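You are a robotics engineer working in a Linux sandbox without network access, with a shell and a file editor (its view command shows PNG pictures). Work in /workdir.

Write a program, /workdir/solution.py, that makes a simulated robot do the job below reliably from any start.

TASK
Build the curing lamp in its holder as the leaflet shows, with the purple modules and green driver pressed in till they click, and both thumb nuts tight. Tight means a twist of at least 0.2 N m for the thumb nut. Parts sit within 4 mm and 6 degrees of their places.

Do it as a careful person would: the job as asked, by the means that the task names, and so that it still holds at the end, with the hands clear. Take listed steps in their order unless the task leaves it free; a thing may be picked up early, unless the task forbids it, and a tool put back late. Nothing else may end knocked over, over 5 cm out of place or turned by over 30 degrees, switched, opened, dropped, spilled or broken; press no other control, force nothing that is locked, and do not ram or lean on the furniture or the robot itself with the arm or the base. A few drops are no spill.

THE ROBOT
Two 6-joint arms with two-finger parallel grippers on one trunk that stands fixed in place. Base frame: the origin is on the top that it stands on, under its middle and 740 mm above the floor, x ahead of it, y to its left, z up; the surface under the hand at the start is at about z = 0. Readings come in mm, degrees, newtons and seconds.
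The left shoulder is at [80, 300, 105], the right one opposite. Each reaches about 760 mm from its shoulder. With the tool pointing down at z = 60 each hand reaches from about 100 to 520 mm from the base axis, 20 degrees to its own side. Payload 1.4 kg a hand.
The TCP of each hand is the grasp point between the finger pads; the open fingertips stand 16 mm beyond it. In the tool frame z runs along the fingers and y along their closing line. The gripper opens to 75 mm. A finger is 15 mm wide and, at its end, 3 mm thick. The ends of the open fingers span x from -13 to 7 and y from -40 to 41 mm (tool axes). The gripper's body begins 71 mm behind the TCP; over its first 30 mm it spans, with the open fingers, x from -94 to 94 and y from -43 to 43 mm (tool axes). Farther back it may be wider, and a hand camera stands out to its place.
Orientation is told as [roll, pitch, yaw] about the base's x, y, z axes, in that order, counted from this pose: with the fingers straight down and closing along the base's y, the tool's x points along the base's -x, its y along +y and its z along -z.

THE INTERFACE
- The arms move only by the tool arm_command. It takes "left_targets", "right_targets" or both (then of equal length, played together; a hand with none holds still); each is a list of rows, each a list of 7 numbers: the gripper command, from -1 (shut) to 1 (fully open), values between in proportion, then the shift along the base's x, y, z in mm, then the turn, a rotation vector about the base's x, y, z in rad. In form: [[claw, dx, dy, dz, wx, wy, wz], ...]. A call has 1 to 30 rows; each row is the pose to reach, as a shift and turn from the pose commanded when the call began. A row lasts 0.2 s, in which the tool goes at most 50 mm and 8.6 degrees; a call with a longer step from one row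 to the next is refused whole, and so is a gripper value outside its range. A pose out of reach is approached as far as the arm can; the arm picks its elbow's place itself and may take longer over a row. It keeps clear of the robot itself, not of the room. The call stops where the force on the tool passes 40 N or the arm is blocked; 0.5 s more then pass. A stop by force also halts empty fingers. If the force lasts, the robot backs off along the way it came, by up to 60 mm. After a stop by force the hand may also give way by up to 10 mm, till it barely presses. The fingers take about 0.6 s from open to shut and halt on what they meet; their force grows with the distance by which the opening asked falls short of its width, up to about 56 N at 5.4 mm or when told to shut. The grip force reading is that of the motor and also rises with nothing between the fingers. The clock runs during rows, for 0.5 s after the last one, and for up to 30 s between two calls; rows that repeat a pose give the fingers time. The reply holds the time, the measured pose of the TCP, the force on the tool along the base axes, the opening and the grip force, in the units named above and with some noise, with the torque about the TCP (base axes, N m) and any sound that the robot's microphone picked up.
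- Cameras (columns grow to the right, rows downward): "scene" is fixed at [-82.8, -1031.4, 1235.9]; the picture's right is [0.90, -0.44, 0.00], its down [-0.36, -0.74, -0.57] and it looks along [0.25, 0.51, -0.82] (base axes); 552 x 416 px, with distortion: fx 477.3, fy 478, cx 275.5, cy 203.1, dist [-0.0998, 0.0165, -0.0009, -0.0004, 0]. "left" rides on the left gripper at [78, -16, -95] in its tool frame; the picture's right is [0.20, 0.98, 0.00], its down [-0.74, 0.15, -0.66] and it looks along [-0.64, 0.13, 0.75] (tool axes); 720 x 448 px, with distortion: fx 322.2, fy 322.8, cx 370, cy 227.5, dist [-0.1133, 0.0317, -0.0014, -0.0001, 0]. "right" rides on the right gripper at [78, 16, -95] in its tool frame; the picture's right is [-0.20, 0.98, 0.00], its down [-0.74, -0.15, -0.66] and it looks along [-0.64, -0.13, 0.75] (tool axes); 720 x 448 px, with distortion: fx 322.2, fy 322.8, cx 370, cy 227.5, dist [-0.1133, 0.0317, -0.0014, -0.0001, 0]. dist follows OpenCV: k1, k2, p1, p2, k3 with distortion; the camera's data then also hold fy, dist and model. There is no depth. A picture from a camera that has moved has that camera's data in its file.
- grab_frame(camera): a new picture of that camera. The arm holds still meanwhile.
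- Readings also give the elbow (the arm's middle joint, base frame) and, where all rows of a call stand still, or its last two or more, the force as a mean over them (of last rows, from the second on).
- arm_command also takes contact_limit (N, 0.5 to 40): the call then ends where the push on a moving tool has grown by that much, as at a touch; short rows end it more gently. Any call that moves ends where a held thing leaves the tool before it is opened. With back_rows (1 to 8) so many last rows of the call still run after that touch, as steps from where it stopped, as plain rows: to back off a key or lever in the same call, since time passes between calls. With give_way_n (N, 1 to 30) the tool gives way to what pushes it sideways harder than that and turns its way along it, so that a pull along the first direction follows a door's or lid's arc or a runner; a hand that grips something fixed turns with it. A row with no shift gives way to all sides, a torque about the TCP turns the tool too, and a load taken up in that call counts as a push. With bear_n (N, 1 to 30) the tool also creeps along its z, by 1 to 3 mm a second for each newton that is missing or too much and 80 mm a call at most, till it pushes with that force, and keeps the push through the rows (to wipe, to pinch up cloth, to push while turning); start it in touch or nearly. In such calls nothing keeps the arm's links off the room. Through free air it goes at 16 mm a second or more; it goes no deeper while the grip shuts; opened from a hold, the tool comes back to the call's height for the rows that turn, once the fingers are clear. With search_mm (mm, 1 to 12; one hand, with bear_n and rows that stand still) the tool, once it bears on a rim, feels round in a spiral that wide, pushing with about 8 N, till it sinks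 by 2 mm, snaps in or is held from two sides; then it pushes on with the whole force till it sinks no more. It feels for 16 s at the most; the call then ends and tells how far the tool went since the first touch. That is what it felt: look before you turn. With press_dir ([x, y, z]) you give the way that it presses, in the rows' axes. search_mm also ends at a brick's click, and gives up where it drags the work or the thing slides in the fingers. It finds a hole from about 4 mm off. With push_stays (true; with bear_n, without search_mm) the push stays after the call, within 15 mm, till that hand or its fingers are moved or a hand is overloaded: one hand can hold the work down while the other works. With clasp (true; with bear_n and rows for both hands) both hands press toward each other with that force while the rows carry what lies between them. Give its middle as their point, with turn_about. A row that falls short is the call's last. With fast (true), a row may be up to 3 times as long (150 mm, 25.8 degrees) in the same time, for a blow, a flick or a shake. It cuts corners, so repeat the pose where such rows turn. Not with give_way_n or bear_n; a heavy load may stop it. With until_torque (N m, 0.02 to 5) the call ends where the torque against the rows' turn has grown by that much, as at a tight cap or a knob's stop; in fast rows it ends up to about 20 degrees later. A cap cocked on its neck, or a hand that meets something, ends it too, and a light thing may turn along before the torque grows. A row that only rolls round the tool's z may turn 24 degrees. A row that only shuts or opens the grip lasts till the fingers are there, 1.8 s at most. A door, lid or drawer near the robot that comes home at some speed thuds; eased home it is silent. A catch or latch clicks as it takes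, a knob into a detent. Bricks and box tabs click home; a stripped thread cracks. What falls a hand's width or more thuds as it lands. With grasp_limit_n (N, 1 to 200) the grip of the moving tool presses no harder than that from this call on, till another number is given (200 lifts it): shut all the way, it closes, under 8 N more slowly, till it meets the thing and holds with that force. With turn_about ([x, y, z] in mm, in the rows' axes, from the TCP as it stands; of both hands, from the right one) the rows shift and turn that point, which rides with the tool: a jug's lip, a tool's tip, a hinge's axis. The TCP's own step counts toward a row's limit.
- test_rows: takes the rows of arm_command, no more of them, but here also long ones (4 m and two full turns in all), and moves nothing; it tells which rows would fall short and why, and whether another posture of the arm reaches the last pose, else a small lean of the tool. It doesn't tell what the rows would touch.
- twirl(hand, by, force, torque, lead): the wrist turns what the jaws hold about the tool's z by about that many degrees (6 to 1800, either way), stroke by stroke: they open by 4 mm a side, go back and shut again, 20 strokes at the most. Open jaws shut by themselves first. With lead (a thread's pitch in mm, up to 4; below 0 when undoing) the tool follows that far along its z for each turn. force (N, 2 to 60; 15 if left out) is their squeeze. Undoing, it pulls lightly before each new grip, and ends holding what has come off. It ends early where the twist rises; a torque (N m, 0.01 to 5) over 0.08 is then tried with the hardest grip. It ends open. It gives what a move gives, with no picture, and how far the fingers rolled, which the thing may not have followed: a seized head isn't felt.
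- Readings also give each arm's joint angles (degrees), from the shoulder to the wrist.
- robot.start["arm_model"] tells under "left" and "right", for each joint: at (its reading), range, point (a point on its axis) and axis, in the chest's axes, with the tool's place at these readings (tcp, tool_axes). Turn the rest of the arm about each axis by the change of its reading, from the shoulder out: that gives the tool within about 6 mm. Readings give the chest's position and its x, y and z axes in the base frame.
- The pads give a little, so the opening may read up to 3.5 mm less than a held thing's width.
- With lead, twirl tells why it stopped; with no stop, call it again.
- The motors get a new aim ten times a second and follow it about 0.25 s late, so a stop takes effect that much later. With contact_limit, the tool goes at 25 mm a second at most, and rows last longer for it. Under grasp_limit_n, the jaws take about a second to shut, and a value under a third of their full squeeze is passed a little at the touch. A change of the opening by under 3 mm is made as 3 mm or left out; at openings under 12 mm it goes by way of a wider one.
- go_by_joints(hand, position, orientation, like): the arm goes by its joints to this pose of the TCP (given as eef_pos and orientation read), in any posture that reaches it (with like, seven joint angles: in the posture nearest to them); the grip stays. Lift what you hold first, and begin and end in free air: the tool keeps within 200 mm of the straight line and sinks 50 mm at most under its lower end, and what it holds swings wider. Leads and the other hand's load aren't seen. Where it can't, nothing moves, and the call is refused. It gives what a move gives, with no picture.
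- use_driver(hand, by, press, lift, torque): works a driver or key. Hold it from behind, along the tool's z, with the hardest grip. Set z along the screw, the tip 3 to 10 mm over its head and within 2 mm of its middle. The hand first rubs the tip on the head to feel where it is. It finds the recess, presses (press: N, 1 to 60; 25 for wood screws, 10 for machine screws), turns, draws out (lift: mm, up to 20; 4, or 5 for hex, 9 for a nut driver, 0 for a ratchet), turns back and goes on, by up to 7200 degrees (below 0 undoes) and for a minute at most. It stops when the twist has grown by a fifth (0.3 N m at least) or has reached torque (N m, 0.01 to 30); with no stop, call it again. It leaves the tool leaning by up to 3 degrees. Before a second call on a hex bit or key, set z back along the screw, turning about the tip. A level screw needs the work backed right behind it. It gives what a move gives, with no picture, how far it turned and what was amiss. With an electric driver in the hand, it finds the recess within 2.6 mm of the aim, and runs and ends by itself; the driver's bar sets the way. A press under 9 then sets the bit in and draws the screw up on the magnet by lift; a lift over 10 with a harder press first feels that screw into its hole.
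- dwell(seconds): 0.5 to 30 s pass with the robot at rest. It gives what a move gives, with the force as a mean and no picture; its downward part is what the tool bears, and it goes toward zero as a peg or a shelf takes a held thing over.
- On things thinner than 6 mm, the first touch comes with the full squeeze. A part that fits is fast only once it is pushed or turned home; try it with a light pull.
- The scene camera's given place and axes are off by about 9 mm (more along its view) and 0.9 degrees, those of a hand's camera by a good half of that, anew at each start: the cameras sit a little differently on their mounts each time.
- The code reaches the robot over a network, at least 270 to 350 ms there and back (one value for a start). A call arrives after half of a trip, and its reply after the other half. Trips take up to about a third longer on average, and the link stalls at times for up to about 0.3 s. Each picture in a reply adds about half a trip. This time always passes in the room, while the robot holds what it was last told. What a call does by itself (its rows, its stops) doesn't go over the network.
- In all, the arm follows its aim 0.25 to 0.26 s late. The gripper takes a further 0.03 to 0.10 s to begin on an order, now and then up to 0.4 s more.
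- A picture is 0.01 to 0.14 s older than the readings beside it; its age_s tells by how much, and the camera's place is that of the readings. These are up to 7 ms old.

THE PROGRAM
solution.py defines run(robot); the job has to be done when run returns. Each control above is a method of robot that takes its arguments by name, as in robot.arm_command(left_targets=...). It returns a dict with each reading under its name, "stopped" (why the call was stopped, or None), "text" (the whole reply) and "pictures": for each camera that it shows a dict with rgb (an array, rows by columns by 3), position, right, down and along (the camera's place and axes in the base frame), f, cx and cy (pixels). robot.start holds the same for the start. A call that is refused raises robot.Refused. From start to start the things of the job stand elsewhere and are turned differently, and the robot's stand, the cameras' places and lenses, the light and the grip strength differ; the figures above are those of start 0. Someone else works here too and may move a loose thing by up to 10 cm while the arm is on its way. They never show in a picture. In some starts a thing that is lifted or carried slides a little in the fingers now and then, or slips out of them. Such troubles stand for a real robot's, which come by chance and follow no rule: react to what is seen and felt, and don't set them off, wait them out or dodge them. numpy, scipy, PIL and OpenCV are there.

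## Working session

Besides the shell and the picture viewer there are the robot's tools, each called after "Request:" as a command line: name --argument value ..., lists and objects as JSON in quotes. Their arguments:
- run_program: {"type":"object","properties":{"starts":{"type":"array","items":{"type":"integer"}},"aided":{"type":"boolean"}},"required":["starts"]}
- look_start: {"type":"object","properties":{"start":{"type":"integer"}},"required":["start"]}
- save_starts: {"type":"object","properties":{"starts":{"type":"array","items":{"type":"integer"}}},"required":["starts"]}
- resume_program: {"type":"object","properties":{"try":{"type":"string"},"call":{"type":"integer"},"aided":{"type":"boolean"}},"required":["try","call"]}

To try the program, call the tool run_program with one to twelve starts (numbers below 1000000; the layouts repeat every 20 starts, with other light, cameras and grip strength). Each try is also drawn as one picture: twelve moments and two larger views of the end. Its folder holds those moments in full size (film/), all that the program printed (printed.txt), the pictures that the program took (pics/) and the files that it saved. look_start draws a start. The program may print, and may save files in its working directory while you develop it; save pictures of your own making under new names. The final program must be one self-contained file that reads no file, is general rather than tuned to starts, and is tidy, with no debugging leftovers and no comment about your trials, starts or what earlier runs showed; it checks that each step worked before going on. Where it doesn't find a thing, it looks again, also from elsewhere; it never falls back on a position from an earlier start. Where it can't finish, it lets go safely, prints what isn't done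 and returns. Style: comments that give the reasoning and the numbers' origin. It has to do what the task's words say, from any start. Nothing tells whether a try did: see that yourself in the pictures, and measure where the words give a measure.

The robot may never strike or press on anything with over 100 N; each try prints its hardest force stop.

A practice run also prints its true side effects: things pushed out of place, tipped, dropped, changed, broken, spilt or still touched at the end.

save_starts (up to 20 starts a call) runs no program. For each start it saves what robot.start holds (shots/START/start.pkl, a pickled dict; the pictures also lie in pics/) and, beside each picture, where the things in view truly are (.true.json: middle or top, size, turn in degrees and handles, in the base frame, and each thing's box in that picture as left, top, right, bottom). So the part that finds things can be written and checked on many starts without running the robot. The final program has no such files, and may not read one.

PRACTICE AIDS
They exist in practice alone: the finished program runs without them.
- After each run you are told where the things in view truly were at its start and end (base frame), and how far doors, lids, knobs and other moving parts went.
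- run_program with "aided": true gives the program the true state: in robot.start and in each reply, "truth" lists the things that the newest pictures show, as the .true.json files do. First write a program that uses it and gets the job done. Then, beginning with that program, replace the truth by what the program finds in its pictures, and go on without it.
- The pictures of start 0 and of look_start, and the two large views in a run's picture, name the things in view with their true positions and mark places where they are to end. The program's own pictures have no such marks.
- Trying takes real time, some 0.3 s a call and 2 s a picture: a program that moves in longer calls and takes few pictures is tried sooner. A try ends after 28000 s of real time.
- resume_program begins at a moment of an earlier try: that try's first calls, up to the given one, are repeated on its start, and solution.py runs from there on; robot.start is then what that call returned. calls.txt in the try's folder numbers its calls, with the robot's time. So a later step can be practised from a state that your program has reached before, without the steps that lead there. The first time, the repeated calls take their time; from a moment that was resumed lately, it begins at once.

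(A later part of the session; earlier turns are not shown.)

Request:
run_program --starts '[1,2,4,5,6,7,8,9,10,11,13,14]' --aided true

```text
start 1: the program ran to its end; ended at 28 s after 14 calls; force stops 0; side effects: none; picture: runs/006_start1/film.png
truly, at the start (base frame, mm): reflector middle [244.0, 84.0, 18.0], turned -60.0 degrees; reflector middle [279.0, 24.0, 18.0], turned -60.0 degrees; reflector middle [314.0, -37.0, 18.0], turned -60.0 degrees; lamp housing middle [343.0, 61.0, 32.0], turned -60.0 degrees; rod lens middle [279.0, -649.0, 22.0], turned -2.0 degrees; glare hood middle [350.0, -652.0, 16.0], turned -93.0 degrees; light module middle [186.0, 51.0, 11.0], turned -60.0 degrees; light module middle [221.0, -10.0, 11.0], turned -60.0 degrees; light module middle [256.0, -71.0, 11.0], turned -60.0 degrees; thumb nut middle [209.0, -650.0, 12.0], turned -93.0 degrees; thumb nut middle [206.0, -720.0, 12.0], turned -93.0 degrees; driver block middle [218.0, -571.0, 22.0], turned -93.0 degrees; finned lamp base middle [310.0, -300.0, 60.0], turned -90.0 degrees; leaflet middle [604.0, -257.0, 133.0], turned -89.0 degrees; kitting tray middle [286.0, 28.0, 7.0], turned -60.0 degrees; lens cradle middle [279.0, -649.0, 12.0], turned -93.0 degrees
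truly, at the end (base frame, mm): reflector middle [244.0, 84.0, 18.0], turned -60.0 degrees; reflector middle [279.0, 24.0, 18.0], turned -60.0 degrees; reflector middle [314.0, -37.0, 18.0], turned -60.0 degrees; lamp housing middle [343.0, 61.0, 32.0], turned -60.0 degrees; rod lens middle [279.0, -649.0, 22.0], turned -2.0 degrees; glare hood middle [350.0, -652.0, 16.0], turned -93.0 degrees; light module middle [186.0, 51.0, 11.0], turned -60.0 degrees; light module middle [221.0, -10.0, 11.0], turned -60.0 degrees; light module middle [256.0, -71.0, 11.0], turned -60.0 degrees; thumb nut middle [209.0, -650.0, 12.0], turned -93.0 degrees; thumb nut middle [206.0, -720.0, 12.0], turned -93.0 degrees; driver block middle [218.0, -571.0, 22.0], turned -93.0 degrees; finned lamp base middle [310.0, -300.0, 60.0], turned -90.0 degrees; leaflet middle [604.0, -257.0, 133.0], turned -89.0 degrees; kitting tray middle [286.0, 28.0, 7.0], turned -60.0 degrees; lens cradle middle [279.0, -649.0, 12.0], turned -93.0 degrees

start 2: the program ran to its end; ended at 28 s after 14 calls; force stops 0; side effects: none; picture: runs/006_start2/film.png
truly, at the start (base frame, mm): reflector middle [331.0, 313.0, 18.0], turned -106.0 degrees; reflector middle [311.0, 246.0, 18.0], turned -106.0 degrees; lamp housing middle [382.0, 225.0, 32.0], turned -106.0 degrees; rod lens middle [307.0, -425.0, 22.0], turned -14.0 degrees; glare hood middle [376.0, -443.0, 16.0], turned -104.0 degrees; light module middle [267.0, 332.0, 11.0], turned -106.0 degrees; light module middle [247.0, 265.0, 11.0], turned -106.0 degrees; thumb nut middle [238.0, -413.0, 12.0], turned -104.0 degrees; thumb nut middle [221.0, -481.0, 12.0], turned -104.0 degrees; driver block middle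 [262.0, -337.0, 22.0], turned -104.0 degrees; kitting tray middle [319.0, 244.0, 7.0], turned -106.0 degrees; lens cradle middle [307.0, -425.0, 12.0], turned -104.0 degrees; kitting tray middle [312.0, -427.0, 7.0], turned -104.0 degrees; finned lamp base middle [310.0, -100.0, 60.0], turned -90.0 degrees; leaflet middle [629.0, -209.0, 133.0], turned -79.0 degrees
truly, at the end (base frame, mm): reflector middle [331.0, 313.0, 18.0], turned -106.0 degrees; reflector middle [311.0, 246.0, 18.0], turned -106.0 degrees; reflector middle [292.0, 179.0, 18.0], turned -106.0 degrees; lamp housing middle [382.0, 225.0, 32.0], turned -106.0 degrees; rod lens middle [307.0, -425.0, 22.0], turned -14.0 degrees; glare hood middle [376.0, -443.0, 16.0], turned -104.0 degrees; light module middle [267.0, 332.0, 11.0], turned -106.0 degrees; light module middle [247.0, 265.0, 11.0], turned -106.0 degrees; light module middle [227.0, 198.0, 11.0], turned -106.0 degrees; thumb nut middle [238.0, -413.0, 12.0], turned -104.0 degrees; thumb nut middle [221.0, -481.0, 12.0], turned -104.0 degrees; driver block middle [262.0, -337.0, 22.0], turned -104.0 degrees; kitting tray middle [319.0, 244.0, 7.0], turned -106.0 degrees; lens cradle middle [307.0, -425.0, 12.0], turned -104.0 degrees; kitting tray middle [312.0, -427.0, 7.0], turned -104.0 degrees; finned lamp base middle [310.0, -100.0, 60.0], turned -90.0 degrees

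start 4: the program ran to its end; ended at 400 s after 175 calls; force stops 0; side effects: none; picture: runs/006_start4/film.png
truly, at the start (base frame, mm): reflector middle [315.0, 379.0, 18.0], turned -103.0 degrees; reflector middle [299.0, 311.0, 18.0], turned -103.0 degrees; reflector middle [282.0, 243.0, 18.0], turned -103.0 degrees; lamp housing middle [371.0, 294.0, 32.0], turned -103.0 degrees; rod lens middle [308.0, -360.0, 22.0], turned 3.0 degrees; glare hood middle [379.0, -356.0, 16.0], turned -87.0 degrees; light module middle [250.0, 395.0, 11.0], turned -103.0 degrees; light module middle [234.0, 327.0, 11.0], turned -103.0 degrees; light module middle [217.0, 259.0, 11.0], turned -103.0 degrees; thumb nut middle [239.0, -368.0, 12.0], turned -87.0 degrees; thumb nut middle [242.0, -438.0, 12.0], turned -87.0 degrees; driver block middle [240.0, -288.0, 22.0], turned -87.0 degrees; kitting tray middle [306.0, 309.0, 7.0], turned -103.0 degrees; lens cradle middle [308.0, -360.0, 12.0], turned -87.0 degrees; kitting tray middle [313.0, -360.0, 7.0], turned -87.0 degrees; leaflet middle [629.0, -113.0, 133.0], turned -75.0 degrees
truly, at the end (base frame, mm): reflector middle [315.0, 379.0, 18.0], turned -103.0 degrees; reflector middle [299.0, 311.0, 18.0], turned -103.0 degrees; reflector middle [282.0, 243.0, 18.0], turned -103.0 degrees; lamp housing middle [371.0, 294.0, 32.0], turned -103.0 degrees; rod lens middle [308.0, -360.0, 22.0], turned 3.0 degrees; glare hood middle [379.0, -356.0, 16.0], turned -87.0 degrees; light module middle [250.0, 395.0, 11.0], turned -103.0 degrees; light module middle [234.0, 327.0, 11.0], turned -103.0 degrees; light module middle [217.0, 259.0, 11.0], turned -103.0 degrees; thumb nut middle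 [239.0, -368.0, 12.0], turned -87.0 degrees; thumb nut middle [242.0, -438.0, 12.0], turned -87.0 degrees; driver block middle [240.0, -288.0, 22.0], turned -87.0 degrees; lens cradle middle [308.0, -360.0, 12.0], turned -87.0 degrees; kitting tray middle [313.0, -360.0, 7.0], turned -87.0 degrees; kitting tray middle [306.0, 309.0, 7.0], turned -103.0 degrees; finned lamp base middle [310.0, 0.0, 60.0], turned -90.0 degrees
A
[[0.43 0.36 0.64 0.11 0.12 0.12 0.14 0.17 0.15]
 [0.66 0.28 0.54 0.06 0.12 0.14 0.06 0.12 0.13]
 [0.4  0.48 0.61 0.1  0.08 0.18 0.18 0.1  0.17]
 [0.63 0.24 0.31 0.06 0.08 0.11 0.14 0.07 0.14]
 [0.49 0.57 0.3  0.11 0.11 0.08 0.14 0.1  0.1 ]]
B
[[0.75 0.33 0.92 0.16 0.11 0.22 0.16 0.22 0.18]
 [0.57 0.3  0.38 0.1  0.12 0.16 0.12 0.18 0.14]
 [0.84 0.29 0.43 0.09 0.15 0.2  0.14 0.17 0.15]
 [0.48 0.35 0.42 0.09 0.11 0.15 0.19 0.17 0.17]
 [0.74 0.57 0.37 0.11 0.11 0.16 0.13 0.09 0.13]]
C
[[0.65 0.39 0.75 0.12 0.07 0.16 0.06 0.1  0.07]
 [0.38 0.24 0.44 0.04 0.09 0.1  0.07 0.08 0.07]
 [0.23 0.38 0.31 0.05 0.04 0.07 0.07 0.09 0.13]
 [0.32 0.38 0.26 0.06 0.07 0.09 0.08 0.08 0.1 ]
 [0.45 0.32 0.39 0.07 0.09 0.15 0.11 0.06 0.07]]
D
[[0.67 0.87 0.96 0.14 0.15 0.22 0.16 0.11 0.2 ]
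 [0.5  0.35 0.53 0.07 0.08 0.11 0.11 0.15 0.11]
 [0.35 0.33 0.44 0.03 0.07 0.13 0.12 0.09 0.1 ]
 [0.51 0.39 0.42 0.08 0.14 0.09 0.11 0.06 0.14]
 [0.16 0.47 0.35 0.06 0.05 0.09 0.09 0.12 0.11]]

start 5: the program crashed; ended at 0 s after 1 calls; force stops 0; side effects: none; picture: runs/006_start5/film.png
truly, at the start (base frame, mm): reflector middle [349.0, 441.0, 18.0], turned -93.0 degrees; reflector middle [346.0, 371.0, 18.0], turned -93.0 degrees; reflector middle [343.0, 302.0, 18.0], turned -93.0 degrees; lamp housing middle [420.0, 368.0, 32.0], turned -93.0 degrees; rod lens middle [287.0, -325.0, 22.0], turned -18.0 degrees; glare hood middle [354.0, -347.0, 16.0], turned -108.0 degrees; light module middle [282.0, 445.0, 11.0], turned -93.0 degrees; light module middle [279.0, 375.0, 11.0], turned -93.0 degrees; light module middle [276.0, 305.0, 11.0], turned -93.0 degrees; thumb nut middle [218.0, -308.0, 12.0], turned -108.0 degrees; thumb nut middle [197.0, -375.0, 12.0], turned -108.0 degrees; driver block middle [248.0, -234.0, 22.0], turned -108.0 degrees; kitting tray middle [354.0, 371.0, 7.0], turned -93.0 degrees; lens cradle middle [287.0, -325.0, 12.0], turned -108.0 degrees; kitting tray middle [291.0, -326.0, 7.0], turned -108.0 degrees; leaflet middle [600.0, -140.0, 133.0], turned -78.0 degrees
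truly, at the end (base frame, mm): reflector middle [349.0, 441.0, 18.0], turned -93.0 degrees; reflector middle [346.0, 371.0, 18.0], turned -93.0 degrees; reflector middle [343.0, 302.0, 18.0], turned -93.0 degrees; lamp housing middle [420.0, 368.0, 32.0], turned -93.0 degrees; rod lens middle [287.0, -325.0, 22.0], turned -18.0 degrees; glare hood middle [354.0, -347.0, 16.0], turned -108.0 degrees; light module middle [282.0, 445.0, 11.0], turned -93.0 degrees; light module middle [279.0, 375.0, 11.0], turned -93.0 degrees; light module middle [276.0, 305.0, 11.0], turned -93.0 degrees; thumb nut middle [218.0, -308.0, 12.0], turned -108.0 degrees; thumb nut middle [197.0, -375.0, 12.0], turned -108.0 degrees; driver block middle [248.0, -234.0, 22.0], turned -108.0 degrees; kitting tray middle [354.0, 371.0, 7.0], turned -93.0 degrees; lens cradle middle [287.0, -325.0, 12.0], turned -108.0 degrees; kitting tray middle [291.0, -326.0, 7.0], turned -108.0 degrees; leaflet middle [600.0, -140.0, 133.0], turned -78.0 degrees
Traceback (most recent call last):
  File "solution.py", line 646, in run
    jgo(a,a.solve(hand_at(a.linkage.foot*[1,1,0]+230*u+200*Z,az*sg,10)))
    ~~~^^^^^^^^^^^^^^^^^^^^^^^^^^^^^^^^^^^^^^^^^^^^^^^^^^^^^^^^^^^^^^^^^
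  File "solution.py", line 639, in jgo
    a.follow(np.linspace(a.aim,q,30)[1:],rest=2)
    ~~~~~~~~^^^^^^^^^^^^^^^^^^^^^^^^^^^^^^^^^^^^
  File "solution.py", line 612, in follow
    return self.send(np.vstack([postures] + [postures[-1]] * rest), **options)
           ~~~~~~~~~^^^^^^^^^^^^^^^^^^^^^^^^^^^^^^^^^^^^^^^^^^^^^^^^^^^^^^^^^^
  File "solution.py", line 593, in send
    reply = self.link.call('arm_command', **{f'{self.side}_targets': np.round(rows, 5).tolist()}, **options)
  File "solution.py", line 623, in call
    self.reply = getattr(self.robot, control)(**arguments)
                 ~~~~~~~~~~~~~~~~~~~~~~~~~~~~^^^^^^^^^^^^^
Refused: 1.00267 is not a number from -1 to 1

start 6: the program ran to its end; ended at 395 s after 175 calls; force stops 0; side effects: none; picture: runs/006_start6/film.png
truly, at the start (base frame, mm): reflector middle [257.0, 104.0, 18.0], turned -69.0 degrees; reflector middle [282.0, 39.0, 18.0], turned -69.0 degrees; reflector middle [307.0, -27.0, 18.0], turned -69.0 degrees; lamp housing middle [351.0, 65.0, 32.0], turned -69.0 degrees; rod lens middle [271.0, -613.0, 22.0], turned -1.0 degrees; glare hood middle [342.0, -615.0, 16.0], turned -91.0 degrees; light module middle [195.0, 80.0, 11.0], turned -69.0 degrees; light module middle [219.0, 15.0, 11.0], turned -69.0 degrees; light module middle [244.0, -51.0, 11.0], turned -69.0 degrees; thumb nut middle [201.0, -617.0, 12.0], turned -91.0 degrees; thumb nut middle [199.0, -687.0, 12.0], turned -91.0 degrees; driver block middle [207.0, -537.0, 22.0], turned -91.0 degrees; finned lamp base middle [310.0, -300.0, 60.0], turned -90.0 degrees; leaflet middle [642.0, -352.0, 133.0], turned -90.0 degrees; kitting tray middle [290.0, 41.0, 7.0], turned -69.0 degrees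; lens cradle middle [271.0, -613.0, 12.0], turned -91.0 degrees
truly, at the end (base frame, mm): reflector middle [257.0, 104.0, 18.0], turned -69.0 degrees; reflector middle [282.0, 39.0, 18.0], turned -69.0 degrees; reflector middle [307.0, -27.0, 18.0], turned -69.0 degrees; lamp housing middle [351.0, 65.0, 32.0], turned -69.0 degrees; rod lens middle [271.0, -613.0, 22.0], turned -1.0 degrees; glare hood middle [342.0, -615.0, 16.0], turned -91.0 degrees; light module middle [195.0, 80.0, 11.0], turned -69.0 degrees; light module middle [219.0, 15.0, 11.0], turned -69.0 degrees; light module middle [244.0, -51.0, 11.0], turned -69.0 degrees; thumb nut middle [201.0, -617.0, 12.0], turned -91.0 degrees; thumb nut middle [199.0, -687.0, 12.0], turned -91.0 degrees; driver block middle [207.0, -537.0, 22.0], turned -91.0 degrees; finned lamp base middle [310.0, -300.0, 60.0], turned -90.0 degrees; kitting tray middle [290.0, 41.0, 7.0], turned -69.0 degrees; leaflet middle [642.0, -352.0, 133.0], turned -90.0 degrees; lens cradle middle [271.0, -613.0, 12.0], turned -91.0 degrees
A
[[0.77 0.6  0.9  0.12 0.17 0.23 0.09 0.11 0.2 ]
 [0.77 0.33 0.53 0.07 0.16 0.19 0.14 0.11 0.11]
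 [1.12 0.81 0.66 0.17 0.14 0.3  0.18 0.12 0.08]
 [0.77 0.61 0.53 0.14 0.09 0.2  0.11 0.12 0.16]
 [0.87 0.46 0.46 0.05 0.1  0.18 0.19 0.15 0.14]]
B
[[1.02 0.7  1.03 0.13 0.24 0.26 0.08 0.15 0.19]
 [0.45 0.5  0.52 0.13 0.13 0.18 0.12 0.13 0.17]
 [0.95 0.42 0.64 0.1  0.09 0.24 0.11 0.14 0.13]
 [0.39 0.55 0.55 0.13 0.21 0.2  0.2  0.12 0.11]
 [0.78 0.47 0.54 0.08 0.11 0.2  0.13 0.08 0.06]]
C
[[0.43 0.38 1.14 0.09 0.12 0.24 0.18 0.06 0.06]
 [0.79 0.3  0.61 0.07 0.11 0.17 0.15 0.09 0.17]
 [0.85 0.37 0.57 0.06 0.12 0.21 0.14 0.11 0.16]
 [0.49 0.23 0.4  0.05 0.12 0.15 0.11 0.07 0.13]
 [0.52 0.34 0.47 0.06 0.12 0.1  0.1  0.1  0.12]]
D
[[0.87 0.66 0.94 0.13 0.24 0.32 0.15 0.11 0.19]
 [0.59 0.54 0.63 0.08 0.14 0.2  0.11 0.12 0.13]
 [0.63 0.34 0.68 0.04 0.1  0.1  0.18 0.08 0.14]
 [0.66 0.38 0.68 0.08 0.17 0.11 0.12 0.05 0.11]
 [0.91 0.38 0.74 0.08 0.13 0.14 0.18 0.09 0.1 ]]

start 7: the program ran to its end; ended at 28 s after 14 calls; force stops 0; side effects: none; picture: runs/006_start7/film.png
truly, at the start (base frame, mm): reflector middle [227.0, 71.0, 18.0], turned -69.0 degrees; reflector middle [252.0, 6.0, 18.0], turned -69.0 degrees; reflector middle [278.0, -59.0, 18.0], turned -69.0 degrees; lamp housing middle [321.0, 33.0, 32.0], turned -69.0 degrees; rod lens middle [287.0, -637.0, 22.0], turned -27.0 degrees; glare hood middle [350.0, -670.0, 16.0], turned -117.0 degrees; light module middle [164.0, 47.0, 11.0], turned -69.0 degrees; light module middle [190.0, -18.0, 11.0], turned -69.0 degrees; light module middle [215.0, -84.0, 11.0], turned -69.0 degrees; thumb nut middle [223.0, -610.0, 12.0], turned -117.0 degrees; thumb nut middle [191.0, -672.0, 12.0], turned -117.0 degrees; driver block middle [264.0, -541.0, 22.0], turned -117.0 degrees; finned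 lamp base middle [310.0, -300.0, 60.0], turned -90.0 degrees; leaflet middle [620.0, -396.0, 133.0], turned -103.0 degrees; kitting tray middle [260.0, 9.0, 7.0], turned -69.0 degrees; lens cradle middle [287.0, -637.0, 12.0], turned -117.0 degrees
truly, at the end (base frame, mm): reflector middle [227.0, 71.0, 18.0], turned -69.0 degrees; reflector middle [252.0, 6.0, 18.0], turned -69.0 degrees; reflector middle [278.0, -59.0, 18.0], turned -69.0 degrees; lamp housing middle [321.0, 33.0, 32.0], turned -69.0 degrees; rod lens middle [287.0, -637.0, 22.0], turned -27.0 degrees; glare hood middle [350.0, -670.0, 16.0], turned -117.0 degrees; light module middle [164.0, 47.0, 11.0], turned -69.0 degrees; light module middle [190.0, -18.0, 11.0], turned -69.0 degrees; light module middle [215.0, -84.0, 11.0], turned -69.0 degrees; thumb nut middle [223.0, -610.0, 12.0], turned -117.0 degrees; thumb nut middle [191.0, -672.0, 12.0], turned -117.0 degrees; driver block middle [264.0, -541.0, 22.0], turned -117.0 degrees; finned lamp base middle [310.0, -300.0, 60.0], turned -90.0 degrees; kitting tray middle [260.0, 9.0, 7.0], turned -69.0 degrees; leaflet middle [620.0, -396.0, 133.0], turned -103.0 degrees; lens cradle middle [287.0, -637.0, 12.0], turned -117.0 degrees

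start 8: the program ran to its end; ended at 28 s after 14 calls; force stops 0; side effects: none; picture: runs/006_start8/film.png
truly, at the start (base frame, mm): reflector middle [325.0, 128.0, 18.0], turned -90.0 degrees; reflector middle [325.0, 58.0, 18.0], turned -90.0 degrees; reflector middle [325.0, -12.0, 18.0], turned -90.0 degrees; lamp housing middle [399.0, 58.0, 32.0], turned -90.0 degrees; rod lens middle [248.0, -657.0, 22.0], turned 29.0 degrees; glare hood middle [311.0, -623.0, 16.0], turned -61.0 degrees; light module middle [258.0, 128.0, 11.0], turned -90.0 degrees; light module middle [258.0, 58.0, 11.0], turned -90.0 degrees; light module middle [258.0, -12.0, 11.0], turned -90.0 degrees; thumb nut middle [189.0, -695.0, 12.0], turned -61.0 degrees; thumb nut middle [223.0, -756.0, 12.0], turned -61.0 degrees; driver block middle [155.0, -622.0, 22.0], turned -61.0 degrees; finned lamp base middle [310.0, -300.0, 60.0], turned -90.0 degrees; leaflet middle [621.0, -207.0, 133.0], turned -94.0 degrees; kitting tray middle [333.0, 58.0, 7.0], turned -90.0 degrees; kitting tray middle [253.0, -655.0, 7.0], turned -61.0 degrees
truly, at the end (base frame, mm): reflector middle [325.0, 128.0, 18.0], turned -90.0 degrees; reflector middle [325.0, 58.0, 18.0], turned -90.0 degrees; reflector middle [325.0, -12.0, 18.0], turned -90.0 degrees; lamp housing middle [399.0, 58.0, 32.0], turned -90.0 degrees; rod lens middle [248.0, -657.0, 22.0], turned 29.0 degrees; glare hood middle [311.0, -623.0, 16.0], turned -61.0 degrees; light module middle [258.0, 128.0, 11.0], turned -90.0 degrees; light module middle [258.0, 58.0, 11.0], turned -90.0 degrees; light module middle [258.0, -12.0, 11.0], turned -90.0 degrees; thumb nut middle [189.0, -695.0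, 12.0], turned -61.0 degrees; thumb nut middle [223.0, -756.0, 12.0], turned -61.0 degrees; driver block middle [155.0, -622.0, 22.0], turned -61.0 degrees; finned lamp base middle [310.0, -300.0, 60.0], turned -90.0 degrees; kitting tray middle [333.0, 58.0, 7.0], turned -90.0 degrees; leaflet middle [621.0, -207.0, 133.0], turned -94.0 degrees; lens cradle middle [248.0, -657.0, 12.0], turned -61.0 degrees

start 9: the program ran to its end; ended at 29 s after 14 calls; force stops 0; side effects: none; picture: runs/006_start9/film.png
truly, at the start (base frame, mm): reflector middle [252.0, 121.0, 18.0], turned -103.0 degrees; reflector middle [235.0, 53.0, 18.0], turned -103.0 degrees; reflector middle [219.0, -16.0, 18.0], turned -103.0 degrees; lamp housing middle [308.0, 36.0, 32.0], turned -103.0 degrees; rod lens middle [280.0, -674.0, 22.0], turned 32.0 degrees; glare hood middle [340.0, -637.0, 16.0], turned -58.0 degrees; light module middle [186.0, 136.0, 11.0], turned -103.0 degrees; light module middle [170.0, 68.0, 11.0], turned -103.0 degrees; light module middle [154.0, 0.0, 11.0], turned -103.0 degrees; thumb nut middle [223.0, -715.0, 12.0], turned -58.0 degrees; thumb nut middle [260.0, -775.0, 12.0], turned -58.0 degrees; driver block middle [185.0, -645.0, 22.0], turned -58.0 degrees; finned lamp base middle [310.0, -300.0, 60.0], turned -90.0 degrees; leaflet middle [550.0, -192.0, 133.0], turned -90.0 degrees; kitting tray middle [243.0, 51.0, 7.0], turned -103.0 degrees; kitting tray middle [284.0, -672.0, 7.0], turned -58.0 degrees
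truly, at the end (base frame, mm): reflector middle [252.0, 121.0, 18.0], turned -103.0 degrees; reflector middle [235.0, 53.0, 18.0], turned -103.0 degrees; reflector middle [219.0, -16.0, 18.0], turned -103.0 degrees; lamp housing middle [308.0, 36.0, 32.0], turned -103.0 degrees; rod lens middle [280.0, -674.0, 22.0], turned 32.0 degrees; glare hood middle [340.0, -637.0, 16.0], turned -58.0 degrees; light module middle [186.0, 136.0, 11.0], turned -103.0 degrees; light module middle [170.0, 68.0, 11.0], turned -103.0 degrees; light module middle [154.0, 0.0, 11.0], turned -103.0 degrees; thumb nut middle [223.0, -715.0, 12.0], turned -58.0 degrees; thumb nut middle [260.0, -775.0, 12.0], turned -58.0 degrees; driver block middle [185.0, -645.0, 22.0], turned -58.0 degrees; finned lamp base middle [310.0, -300.0, 60.0], turned -90.0 degrees; leaflet middle [550.0, -192.0, 133.0], turned -90.0 degrees; kitting tray middle [243.0, 51.0, 7.0], turned -103.0 degrees; lens cradle middle [280.0, -674.0, 12.0], turned -58.0 degrees

start 10: the program ran to its end; ended at 27 s after 14 calls; force stops 0; side effects: none; picture: runs/006_start10/film.png
truly, at the start (base frame, mm): reflector middle [238.0, 72.0, 18.0], turned -81.0 degrees; reflector middle [248.0, 3.0, 18.0], turned -81.0 degrees; reflector middle [259.0, -66.0, 18.0], turned -81.0 degrees; lamp housing middle [321.0, 14.0, 32.0], turned -81.0 degrees; rod lens middle [308.0, -663.0, 22.0], turned 14.0 degrees; glare hood middle [377.0, -646.0, 16.0], turned -76.0 degrees; light module middle [171.0, 62.0, 11.0], turned -81.0 degrees; light module middle [182.0, -7.0, 11.0], turned -81.0 degrees; light module middle [192.0, -76.0, 11.0], turned -81.0 degrees; thumb nut middle [241.0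, -684.0, 12.0], turned -76.0 degrees; thumb nut middle [257.0, -752.0, 12.0], turned -76.0 degrees; driver block middle [227.0, -605.0, 22.0], turned -76.0 degrees; finned lamp base middle [310.0, -300.0, 60.0], turned -90.0 degrees; leaflet middle [586.0, -238.0, 133.0], turned -93.0 degrees; kitting tray middle [256.0, 4.0, 7.0], turned -81.0 degrees; kitting tray middle [312.0, -661.0, 7.0], turned -76.0 degrees
truly, at the end (base frame, mm): reflector middle [238.0, 72.0, 18.0], turned -81.0 degrees; reflector middle [248.0, 3.0, 18.0], turned -81.0 degrees; reflector middle [259.0, -66.0, 18.0], turned -81.0 degrees; lamp housing middle [321.0, 14.0, 32.0], turned -81.0 degrees; rod lens middle [308.0, -663.0, 22.0], turned 14.0 degrees; glare hood middle [377.0, -646.0, 16.0], turned -76.0 degrees; light module middle [171.0, 62.0, 11.0], turned -81.0 degrees; light module middle [182.0, -7.0, 11.0], turned -81.0 degrees; light module middle [192.0, -76.0, 11.0], turned -81.0 degrees; thumb nut middle [241.0, -684.0, 12.0], turned -76.0 degrees; thumb nut middle [257.0, -752.0, 12.0], turned -76.0 degrees; driver block middle [227.0, -605.0, 22.0], turned -76.0 degrees; finned lamp base middle [310.0, -300.0, 60.0], turned -90.0 degrees; leaflet middle [586.0, -238.0, 133.0], turned -93.0 degrees; kitting tray middle [256.0, 4.0, 7.0], turned -81.0 degrees; lens cradle middle [308.0, -663.0, 12.0], turned -76.0 degrees

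start 11: the program ran to its end; ended at 28 s after 14 calls; force stops 0; side effects: none; picture: runs/006_start11/film.png
truly, at the start (base frame, mm): reflector middle [242.0, 71.0, 18.0], turned -65.0 degrees; reflector middle [272.0, 8.0, 18.0], turned -65.0 degrees; lamp housing middle [339.0, 39.0, 32.0], turned -65.0 degrees; rod lens middle [368.0, -641.0, 22.0], turned 1.0 degrees; glare hood middle [439.0, -640.0, 16.0], turned -89.0 degrees; light module middle [181.0, 42.0, 11.0], turned -65.0 degrees; light module middle [211.0, -21.0, 11.0], turned -65.0 degrees; light module middle [241.0, -84.0, 11.0], turned -65.0 degrees; thumb nut middle [298.0, -648.0, 12.0], turned -89.0 degrees; thumb nut middle [300.0, -718.0, 12.0], turned -89.0 degrees; driver block middle [302.0, -567.0, 22.0], turned -89.0 degrees; finned lamp base middle [310.0, -300.0, 60.0], turned -90.0 degrees; leaflet middle [646.0, -242.0, 133.0], turned -93.0 degrees; kitting tray middle [279.0, 11.0, 7.0], turned -65.0 degrees; lens cradle middle [368.0, -641.0, 12.0], turned -89.0 degrees; kitting tray middle [373.0, -641.0, 7.0], turned -89.0 degrees
truly, at the end (base frame, mm): reflector middle [242.0, 71.0, 18.0], turned -65.0 degrees; reflector middle [272.0, 8.0, 18.0], turned -65.0 degrees; reflector middle [302.0, -55.0, 18.0], turned -65.0 degrees; lamp housing middle [339.0, 39.0, 32.0], turned -65.0 degrees; rod lens middle [368.0, -641.0, 22.0], turned 1.0 degrees; glare hood middle [439.0, -640.0, 16.0], turned -89.0 degrees; light module middle [181.0, 42.0, 11.0], turned -65.0 degrees; light module middle [211.0, -21.0, 11.0], turned -65.0 degrees; light module middle [241.0, -84.0, 11.0], turned -65.0 degrees; thumb nut middle [298.0, -648.0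, 12.0], turned -89.0 degrees; thumb nut middle [300.0, -718.0, 12.0], turned -89.0 degrees; driver block middle [302.0, -567.0, 22.0], turned -89.0 degrees; finned lamp base middle [310.0, -300.0, 60.0], turned -90.0 degrees; kitting tray middle [279.0, 11.0, 7.0], turned -65.0 degrees; leaflet middle [646.0, -242.0, 133.0], turned -93.0 degrees; lens cradle middle [368.0, -641.0, 12.0], turned -89.0 degrees

start 13: the program ran to its end; ended at 28 s after 14 calls; force stops 0; side effects: none; picture: runs/006_start13/film.png
truly, at the start (base frame, mm): reflector middle [306.0, 169.0, 18.0], turned -101.0 degrees; reflector middle [294.0, 100.0, 18.0], turned -101.0 degrees; reflector middle [281.0, 31.0, 18.0], turned -101.0 degrees; lamp housing middle [366.0, 86.0, 32.0], turned -101.0 degrees; rod lens middle [192.0, -613.0, 22.0], turned -18.0 degrees; glare hood middle [259.0, -635.0, 16.0], turned -108.0 degrees; light module middle [241.0, 181.0, 11.0], turned -101.0 degrees; light module middle [228.0, 112.0, 11.0], turned -101.0 degrees; light module middle [215.0, 43.0, 11.0], turned -101.0 degrees; thumb nut middle [123.0, -597.0, 12.0], turned -108.0 degrees; thumb nut middle [102.0, -663.0, 12.0], turned -108.0 degrees; driver block middle [153.0, -522.0, 22.0], turned -108.0 degrees; finned lamp base middle [260.0, -250.0, 60.0], turned -90.0 degrees; leaflet middle [591.0, -268.0, 133.0], turned -85.0 degrees; kitting tray middle [301.0, 98.0, 7.0], turned -101.0 degrees; lens cradle middle [192.0, -613.0, 12.0], turned -108.0 degrees
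truly, at the end (base frame, mm): reflector middle [306.0, 169.0, 18.0], turned -101.0 degrees; reflector middle [294.0, 100.0, 18.0], turned -101.0 degrees; reflector middle [281.0, 31.0, 18.0], turned -101.0 degrees; lamp housing middle [366.0, 86.0, 32.0], turned -101.0 degrees; rod lens middle [192.0, -613.0, 22.0], turned -18.0 degrees; glare hood middle [259.0, -635.0, 16.0], turned -108.0 degrees; light module middle [241.0, 181.0, 11.0], turned -101.0 degrees; light module middle [228.0, 112.0, 11.0], turned -101.0 degrees; light module middle [215.0, 43.0, 11.0], turned -101.0 degrees; thumb nut middle [123.0, -597.0, 12.0], turned -108.0 degrees; thumb nut middle [102.0, -663.0, 12.0], turned -108.0 degrees; driver block middle [153.0, -522.0, 22.0], turned -108.0 degrees; finned lamp base middle [260.0, -250.0, 60.0], turned -90.0 degrees; kitting tray middle [301.0, 98.0, 7.0], turned -101.0 degrees; leaflet middle [591.0, -268.0, 133.0], turned -85.0 degrees; lens cradle middle [192.0, -613.0, 12.0], turned -108.0 degrees

start 14: the program ran to its end; ended at 28 s after 14 calls; force stops 0; side effects: none; picture: runs/006_start14/film.png
truly, at the start (base frame, mm): reflector middle [220.0, 76.0, 18.0], turned -65.0 degrees; reflector middle [250.0, 12.0, 18.0], turned -65.0 degrees; lamp housing middle [317.0, 43.0, 32.0], turned -65.0 degrees; rod lens middle [332.0, -631.0, 22.0], turned 4.0 degrees; glare hood middle [403.0, -626.0, 16.0], turned -86.0 degrees; light module middle [160.0, 48.0, 11.0], turned -65.0 degrees; light module middle [189.0, -16.0, 11.0], turned -65.0 degrees; thumb nut middle [263.0, -641.0, 12.0], turned -86.0 degrees; thumb nut middle [267.0, -710.0, 12.0], turned -86.0 degrees; driver block middle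 [263.0, -560.0, 22.0], turned -86.0 degrees; finned lamp base middle [310.0, -300.0, 60.0], turned -90.0 degrees; leaflet middle [596.0, -251.0, 133.0], turned -87.0 degrees; kitting tray middle [257.0, 16.0, 7.0], turned -65.0 degrees; lens cradle middle [332.0, -631.0, 12.0], turned -86.0 degrees; kitting tray middle [337.0, -631.0, 7.0], turned -86.0 degrees
truly, at the end (base frame, mm): reflector middle [220.0, 76.0, 18.0], turned -65.0 degrees; reflector middle [250.0, 12.0, 18.0], turned -65.0 degrees; reflector middle [279.0, -51.0, 18.0], turned -65.0 degrees; lamp housing middle [317.0, 43.0, 32.0], turned -65.0 degrees; rod lens middle [332.0, -631.0, 22.0], turned 4.0 degrees; glare hood middle [403.0, -626.0, 16.0], turned -86.0 degrees; light module middle [160.0, 48.0, 11.0], turned -65.0 degrees; light module middle [189.0, -16.0, 11.0], turned -65.0 degrees; light module middle [218.0, -79.0, 11.0], turned -65.0 degrees; thumb nut middle [263.0, -641.0, 12.0], turned -86.0 degrees; thumb nut middle [267.0, -710.0, 12.0], turned -86.0 degrees; driver block middle [263.0, -560.0, 22.0], turned -86.0 degrees; finned lamp base middle [310.0, -300.0, 60.0], turned -90.0 degrees; leaflet middle [596.0, -251.0, 133.0], turned -87.0 degrees; kitting tray middle [257.0, 16.0, 7.0], turned -65.0 degrees; lens cradle middle [332.0, -631.0, 12.0], turned -86.0 degrees
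```

```bash
cd /workdir && ls && ls src runs && wc -l src/*.py && cat mk.sh && cat src/a_geom.py src/b_shape.py
```

```text
__pycache__
a1.py
ba1.pkl
ba_base.py
bun.py
cal1.py
cal2.pkl
cal2.py
cal2_cams.pkl
cal3.py
cal4.py
crop.py
edge0.py
fing.pkl
fing.py
fing2.py
kcal0.py
kin0.py
lag1.py
mk.sh
mont.py
pics
runs
shapes_dev.py
shots
show.py
solution.py
src
start0
t_link.py
v
vis0.py
runs:
002_start1
003_start0
004_start0
004_start3
005_start18
006_start1
006_start10
006_start11
006_start13
006_start14
006_start2
006_start4
006_start5
006_start6
006_start7
006_start8
006_start9

src:
a_geom.py
b_shape.py
c_parts.py
d_picture.py
e1.py
e2.py
e_arm.py
e_arm2.py
explib.py
kin0.py
x1.py
   82 src/a_geom.py
  137 src/b_shape.py
  136 src/c_parts.py
  123 src/d_picture.py
   25 src/e1.py
   47 src/e2.py
   59 src/e_arm.py
   96 src/e_arm2.py
   32 src/explib.py
   31 src/kin0.py
   38 src/x1.py
  806 total
#!/bin/bash
cd /workdir/src; cat "$@" > ../solution.py; cd ..; python -m py_compile solution.py
from functools import lru_cache

import cv2
import numpy as np
from scipy.spatial import ConvexHull
from scipy.spatial.transform import Rotation

# ---------------------------------------------------------------------------
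# Rigid frames (4 x 4 matrices, millimetres)
# ---------------------------------------------------------------------------

X, Y, Z = np.eye(3)
DEG = np.pi / 180


def turn(vector):
    """Rotation matrix of a rotation vector in rad."""
    return cv2.Rodrigues(np.asarray(vector, float))[0]


def turn_vector(rotation):
    return Rotation.from_matrix(rotation).as_rotvec()


def frame(place=(0, 0, 0), rotation=np.eye(3)):
    pose = np.eye(4)
    pose[:3, :3], pose[:3, 3] = rotation, place
    return pose


def upright(place, yaw=0.0):
    return frame(place, turn(Z * yaw * DEG))


def inverse(pose):
    return frame(-pose[:3, :3].T @ pose[:3, 3], pose[:3, :3].T)


def apply(pose, points):
    return np.asarray(points, float) @ pose[:3, :3].T + pose[:3, 3]


def nudge(step):
    """Frame of a small step: three shifts in mm and three turns in degrees."""
    return frame(step[:3], turn(np.asarray(step[3:], float) * DEG))


def step_of(pose):
    return np.r_[pose[:3, 3], turn_vector(pose[:3, :3]) / DEG]


def carry(pose):
    """Matrix that takes a small step in the pose's own axes to the same step in its parent's."""
    rotation = pose[:3, :3]
    lever = np.cross(pose[:3, 3], rotation.T).T * DEG
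    return np.block([[rotation, lever], [np.zeros((3, 3)), rotation]])


def shifted(pose, shift):
    return frame(pose[:3, 3] + shift, pose[:3, :3])


def yaw_of(pose):
    return np.arctan2(pose[1, 0] - pose[0, 1], pose[0, 0] + pose[1, 1]) / DEG


def tilt_of(pose):
    return np.arccos(np.clip(pose[2, 2], -1, 1)) / DEG


def wrap(angle, period=360):
    return (angle + period / 2) % period - period / 2


def unit(vector):
    return vector / (np.linalg.norm(vector, axis=-1, keepdims=True) + 1e-12)


def dot(a, b):
    return np.sum(a * b, axis=-1)


# ---------------------------------------------------------------------------
# Shapes: what a thing fills, and the edges by which a camera knows it
# ---------------------------------------------------------------------------

# Colour weights (red, green, blue). An edge names the weights whose sum rises
# as one steps over it, out of the thing or the mark.
DARK = np.array([1, 1, 1]) / 3
BRIGHT = -DARK
GOLD = np.array([-0.5, -0.3, 0.8])
ORANGE = np.array([-0.8, 0.0, 0.8])
PURPLE = np.array([-0.5, 1.0, -0.5])
GREEN = np.array([0.6, -1.0, 0.4])
ON_BLUE = np.array([-0.8, 0.0, 0.8])
PALE = np.array([0.0, -0.2, -0.8])
ANY = np.zeros(3)  # a step of either sign and any colour


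class Shape:
    """Convex solids and sample points on edges, in the thing's own frame.

    A sample has a place, a tangent, an outward direction, the normals of the
    two faces that meet there, and colour weights. It shows as an outline where
    just one of the faces is turned to the eye. A mark on a face gives that
    face's normal and a zero vector, so the same rule serves for both.
    """

    def __init__(self, spacing=4.0, one_colour=True):
        self.spacing, self.one_colour = spacing, one_colour
        self.samples = np.zeros((0, 6, 3))
        self.solids = []
        self.corners = []
        self.rollers = []

    def add(self, *fields):
        self.samples = np.concatenate([self.samples, np.stack(np.broadcast_arrays(*fields), 1)])

    def line(self, start, end, face, other, colour, out=None):
        start, end = np.array(start, float), np.array(end, float)
        length = np.linalg.norm(end - start)
        count = max(2, int(length / self.spacing))
        margin = min(0.3, 1.5 / length)  # corners are blurred in a picture
        along = np.linspace(margin, 1 - margin, count)[:, None]
        out = face + other if out is None else out
        self.add(start + along * (end - start), (end - start) / length, out, face, other, colour)

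    def circle(self, middle, radius, colour, face=Z, hollow=False, mark=False):
        """The edge between a flat face and a round wall, or a round mark."""
        count = max(12, int(2 * np.pi * radius / self.spacing))
        angle = np.arange(count)[:, None] * 2 * np.pi / count
        first = Z if abs(face[2]) < 0.5 else Y
        radial = np.cos(angle) * np.cross(first, face) + np.sin(angle) * first
        wall = -radial if hollow else radial
        self.add(middle + radius * radial, np.cross(face, radial), wall if mark else wall + face,
                 face, 0 * wall if mark else wall, colour)

    def rectangle(self, middle, half, colour, face=Z, hollow=False, mark=False):
        """The same for a level rectangle."""
        for out, across in ((X, Y), (-X, Y), (Y, X), (-Y, X)):
            centre = middle + out * (np.abs(out[:2]) @ half)
            reach = across * (across[:2] @ half)
            wall = -out if hollow else out
            self.line(centre - reach, centre + reach, face, 0 * wall if mark else wall, colour,
                      wall if mark else None)

    def fill(self, corners, colour=None):
        """Adds the convex hull of the corners as a solid, and with a colour its edges too."""
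        corners = np.array(corners, float)
        hull = ConvexHull(corners)
        planes = hull.equations
        self.solids.append(planes[np.unique(planes.round(4) + 0.0, axis=0, return_index=True)[1]])
        self.corners.append(corners)
        if colour is None:
            return
        for face, neighbours in enumerate(hull.neighbors):
            for opposite, other in enumerate(neighbours):
                if other > face and planes[face, :3] @ planes[other, :3] < 0.9999:
                    start, end = corners[np.sort(np.delete(hull.simplices[face], opposite))]
                    self.line(start, end, planes[face, :3], planes[other, :3], colour)

    def box(self, low, high, colour=None):
        self.fill([np.where(pick, high, low) for pick in np.ndindex(2, 2, 2)], colour)

    def roller(self, start, end, radius, colour=None, ends=True, solid=True):
        """A cylinder. Where its sides show depends on the eye, so they are kept apart."""
        start, end = np.array(start, float), np.array(end, float)
        axis = unit(end - start)
        if solid:
            angle = np.arange(12)[:, None] * np.pi / 6
            first = Z if abs(axis[2]) < 0.5 else Y
            ring = radius * (np.cos(angle) * np.cross(first, axis) + np.sin(angle) * first)
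            self.fill(np.r_[start + ring, end + ring])
        if colour is not None:
            self.rollers.append((start, end, radius, colour))
            if ends:
                self.circle(start, radius, colour, -axis)
                self.circle(end, radius, colour, axis)

    def seen_from(self, eye):
        """Samples that show from this eye: places, tangents, outward directions, colours."""
        sides = Shape(self.spacing)
        for start, end, radius, colour in self.rollers:
            axis = unit(end - start)
            across = eye - start - axis * dot(eye - start, axis)
            share = min(radius / np.linalg.norm(across), 1.0)
            toward = unit(across)
            for sign in (-1, 1):
                out = share * toward + sign * np.sqrt(1 - share ** 2) * np.cross(axis, toward)
                sides.line(start + radius * out, end + radius * out, toward, -toward, colour, out)
        place, tangent, out, face, other, colour = np.concatenate([self.samples, sides.samples]).transpose(1, 0, 2)
        keep = (dot(face, eye - place) > 0) != (dot(other, eye - place) > 0)
        place, tangent, out, face, other, colour = (a[keep] for a in (place, tangent, out, face, other, colour))
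        # A mark only needs a free view. On a thing of one colour an outline also
        # needs something else behind it, or it has no contrast.
        mark = ~other.any(axis=1) | (not self.one_colour)
        beside = unit(np.cross(tangent, eye - place))
        beside *= np.sign(dot(beside, out))[:, None]
        probe = np.where(mark[:, None], place + 0.5 * unit(eye - place), place + beside)
        keep = ~self.blocks(eye, probe, np.where(mark, 1.0, 9.0))
        return place[keep], tangent[keep], beside[keep], colour[keep]

    def blocks(self, eye, points, reach=1.0, margin=0.0):
        """Whether the line of sight to each point (reach: how far along it) meets a solid."""
        hidden = np.zeros(len(points), bool)
        for planes in self.solids:
            room = margin - planes[:, :3] @ eye - planes[:, 3]
            rate = (points - eye) @ planes[:, :3].T
            cross = room / np.where(np.abs(rate) < 1e-9, 1e-9, rate)
            enter = np.where(rate <= -1e-9, cross, 0).max(axis=1, initial=0)
            leave = np.where(rate > -1e-9, cross, np.inf).min(axis=1)
            hidden |= enter < np.minimum(leave, reach)
        return hidden

    def distance(self, points):
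        """Distance of points from the solids; below zero inside, and never too large."""
        return np.min([(points @ planes[:, :3].T + planes[:, 3]).max(axis=-1) for planes in self.solids], axis=0)
```

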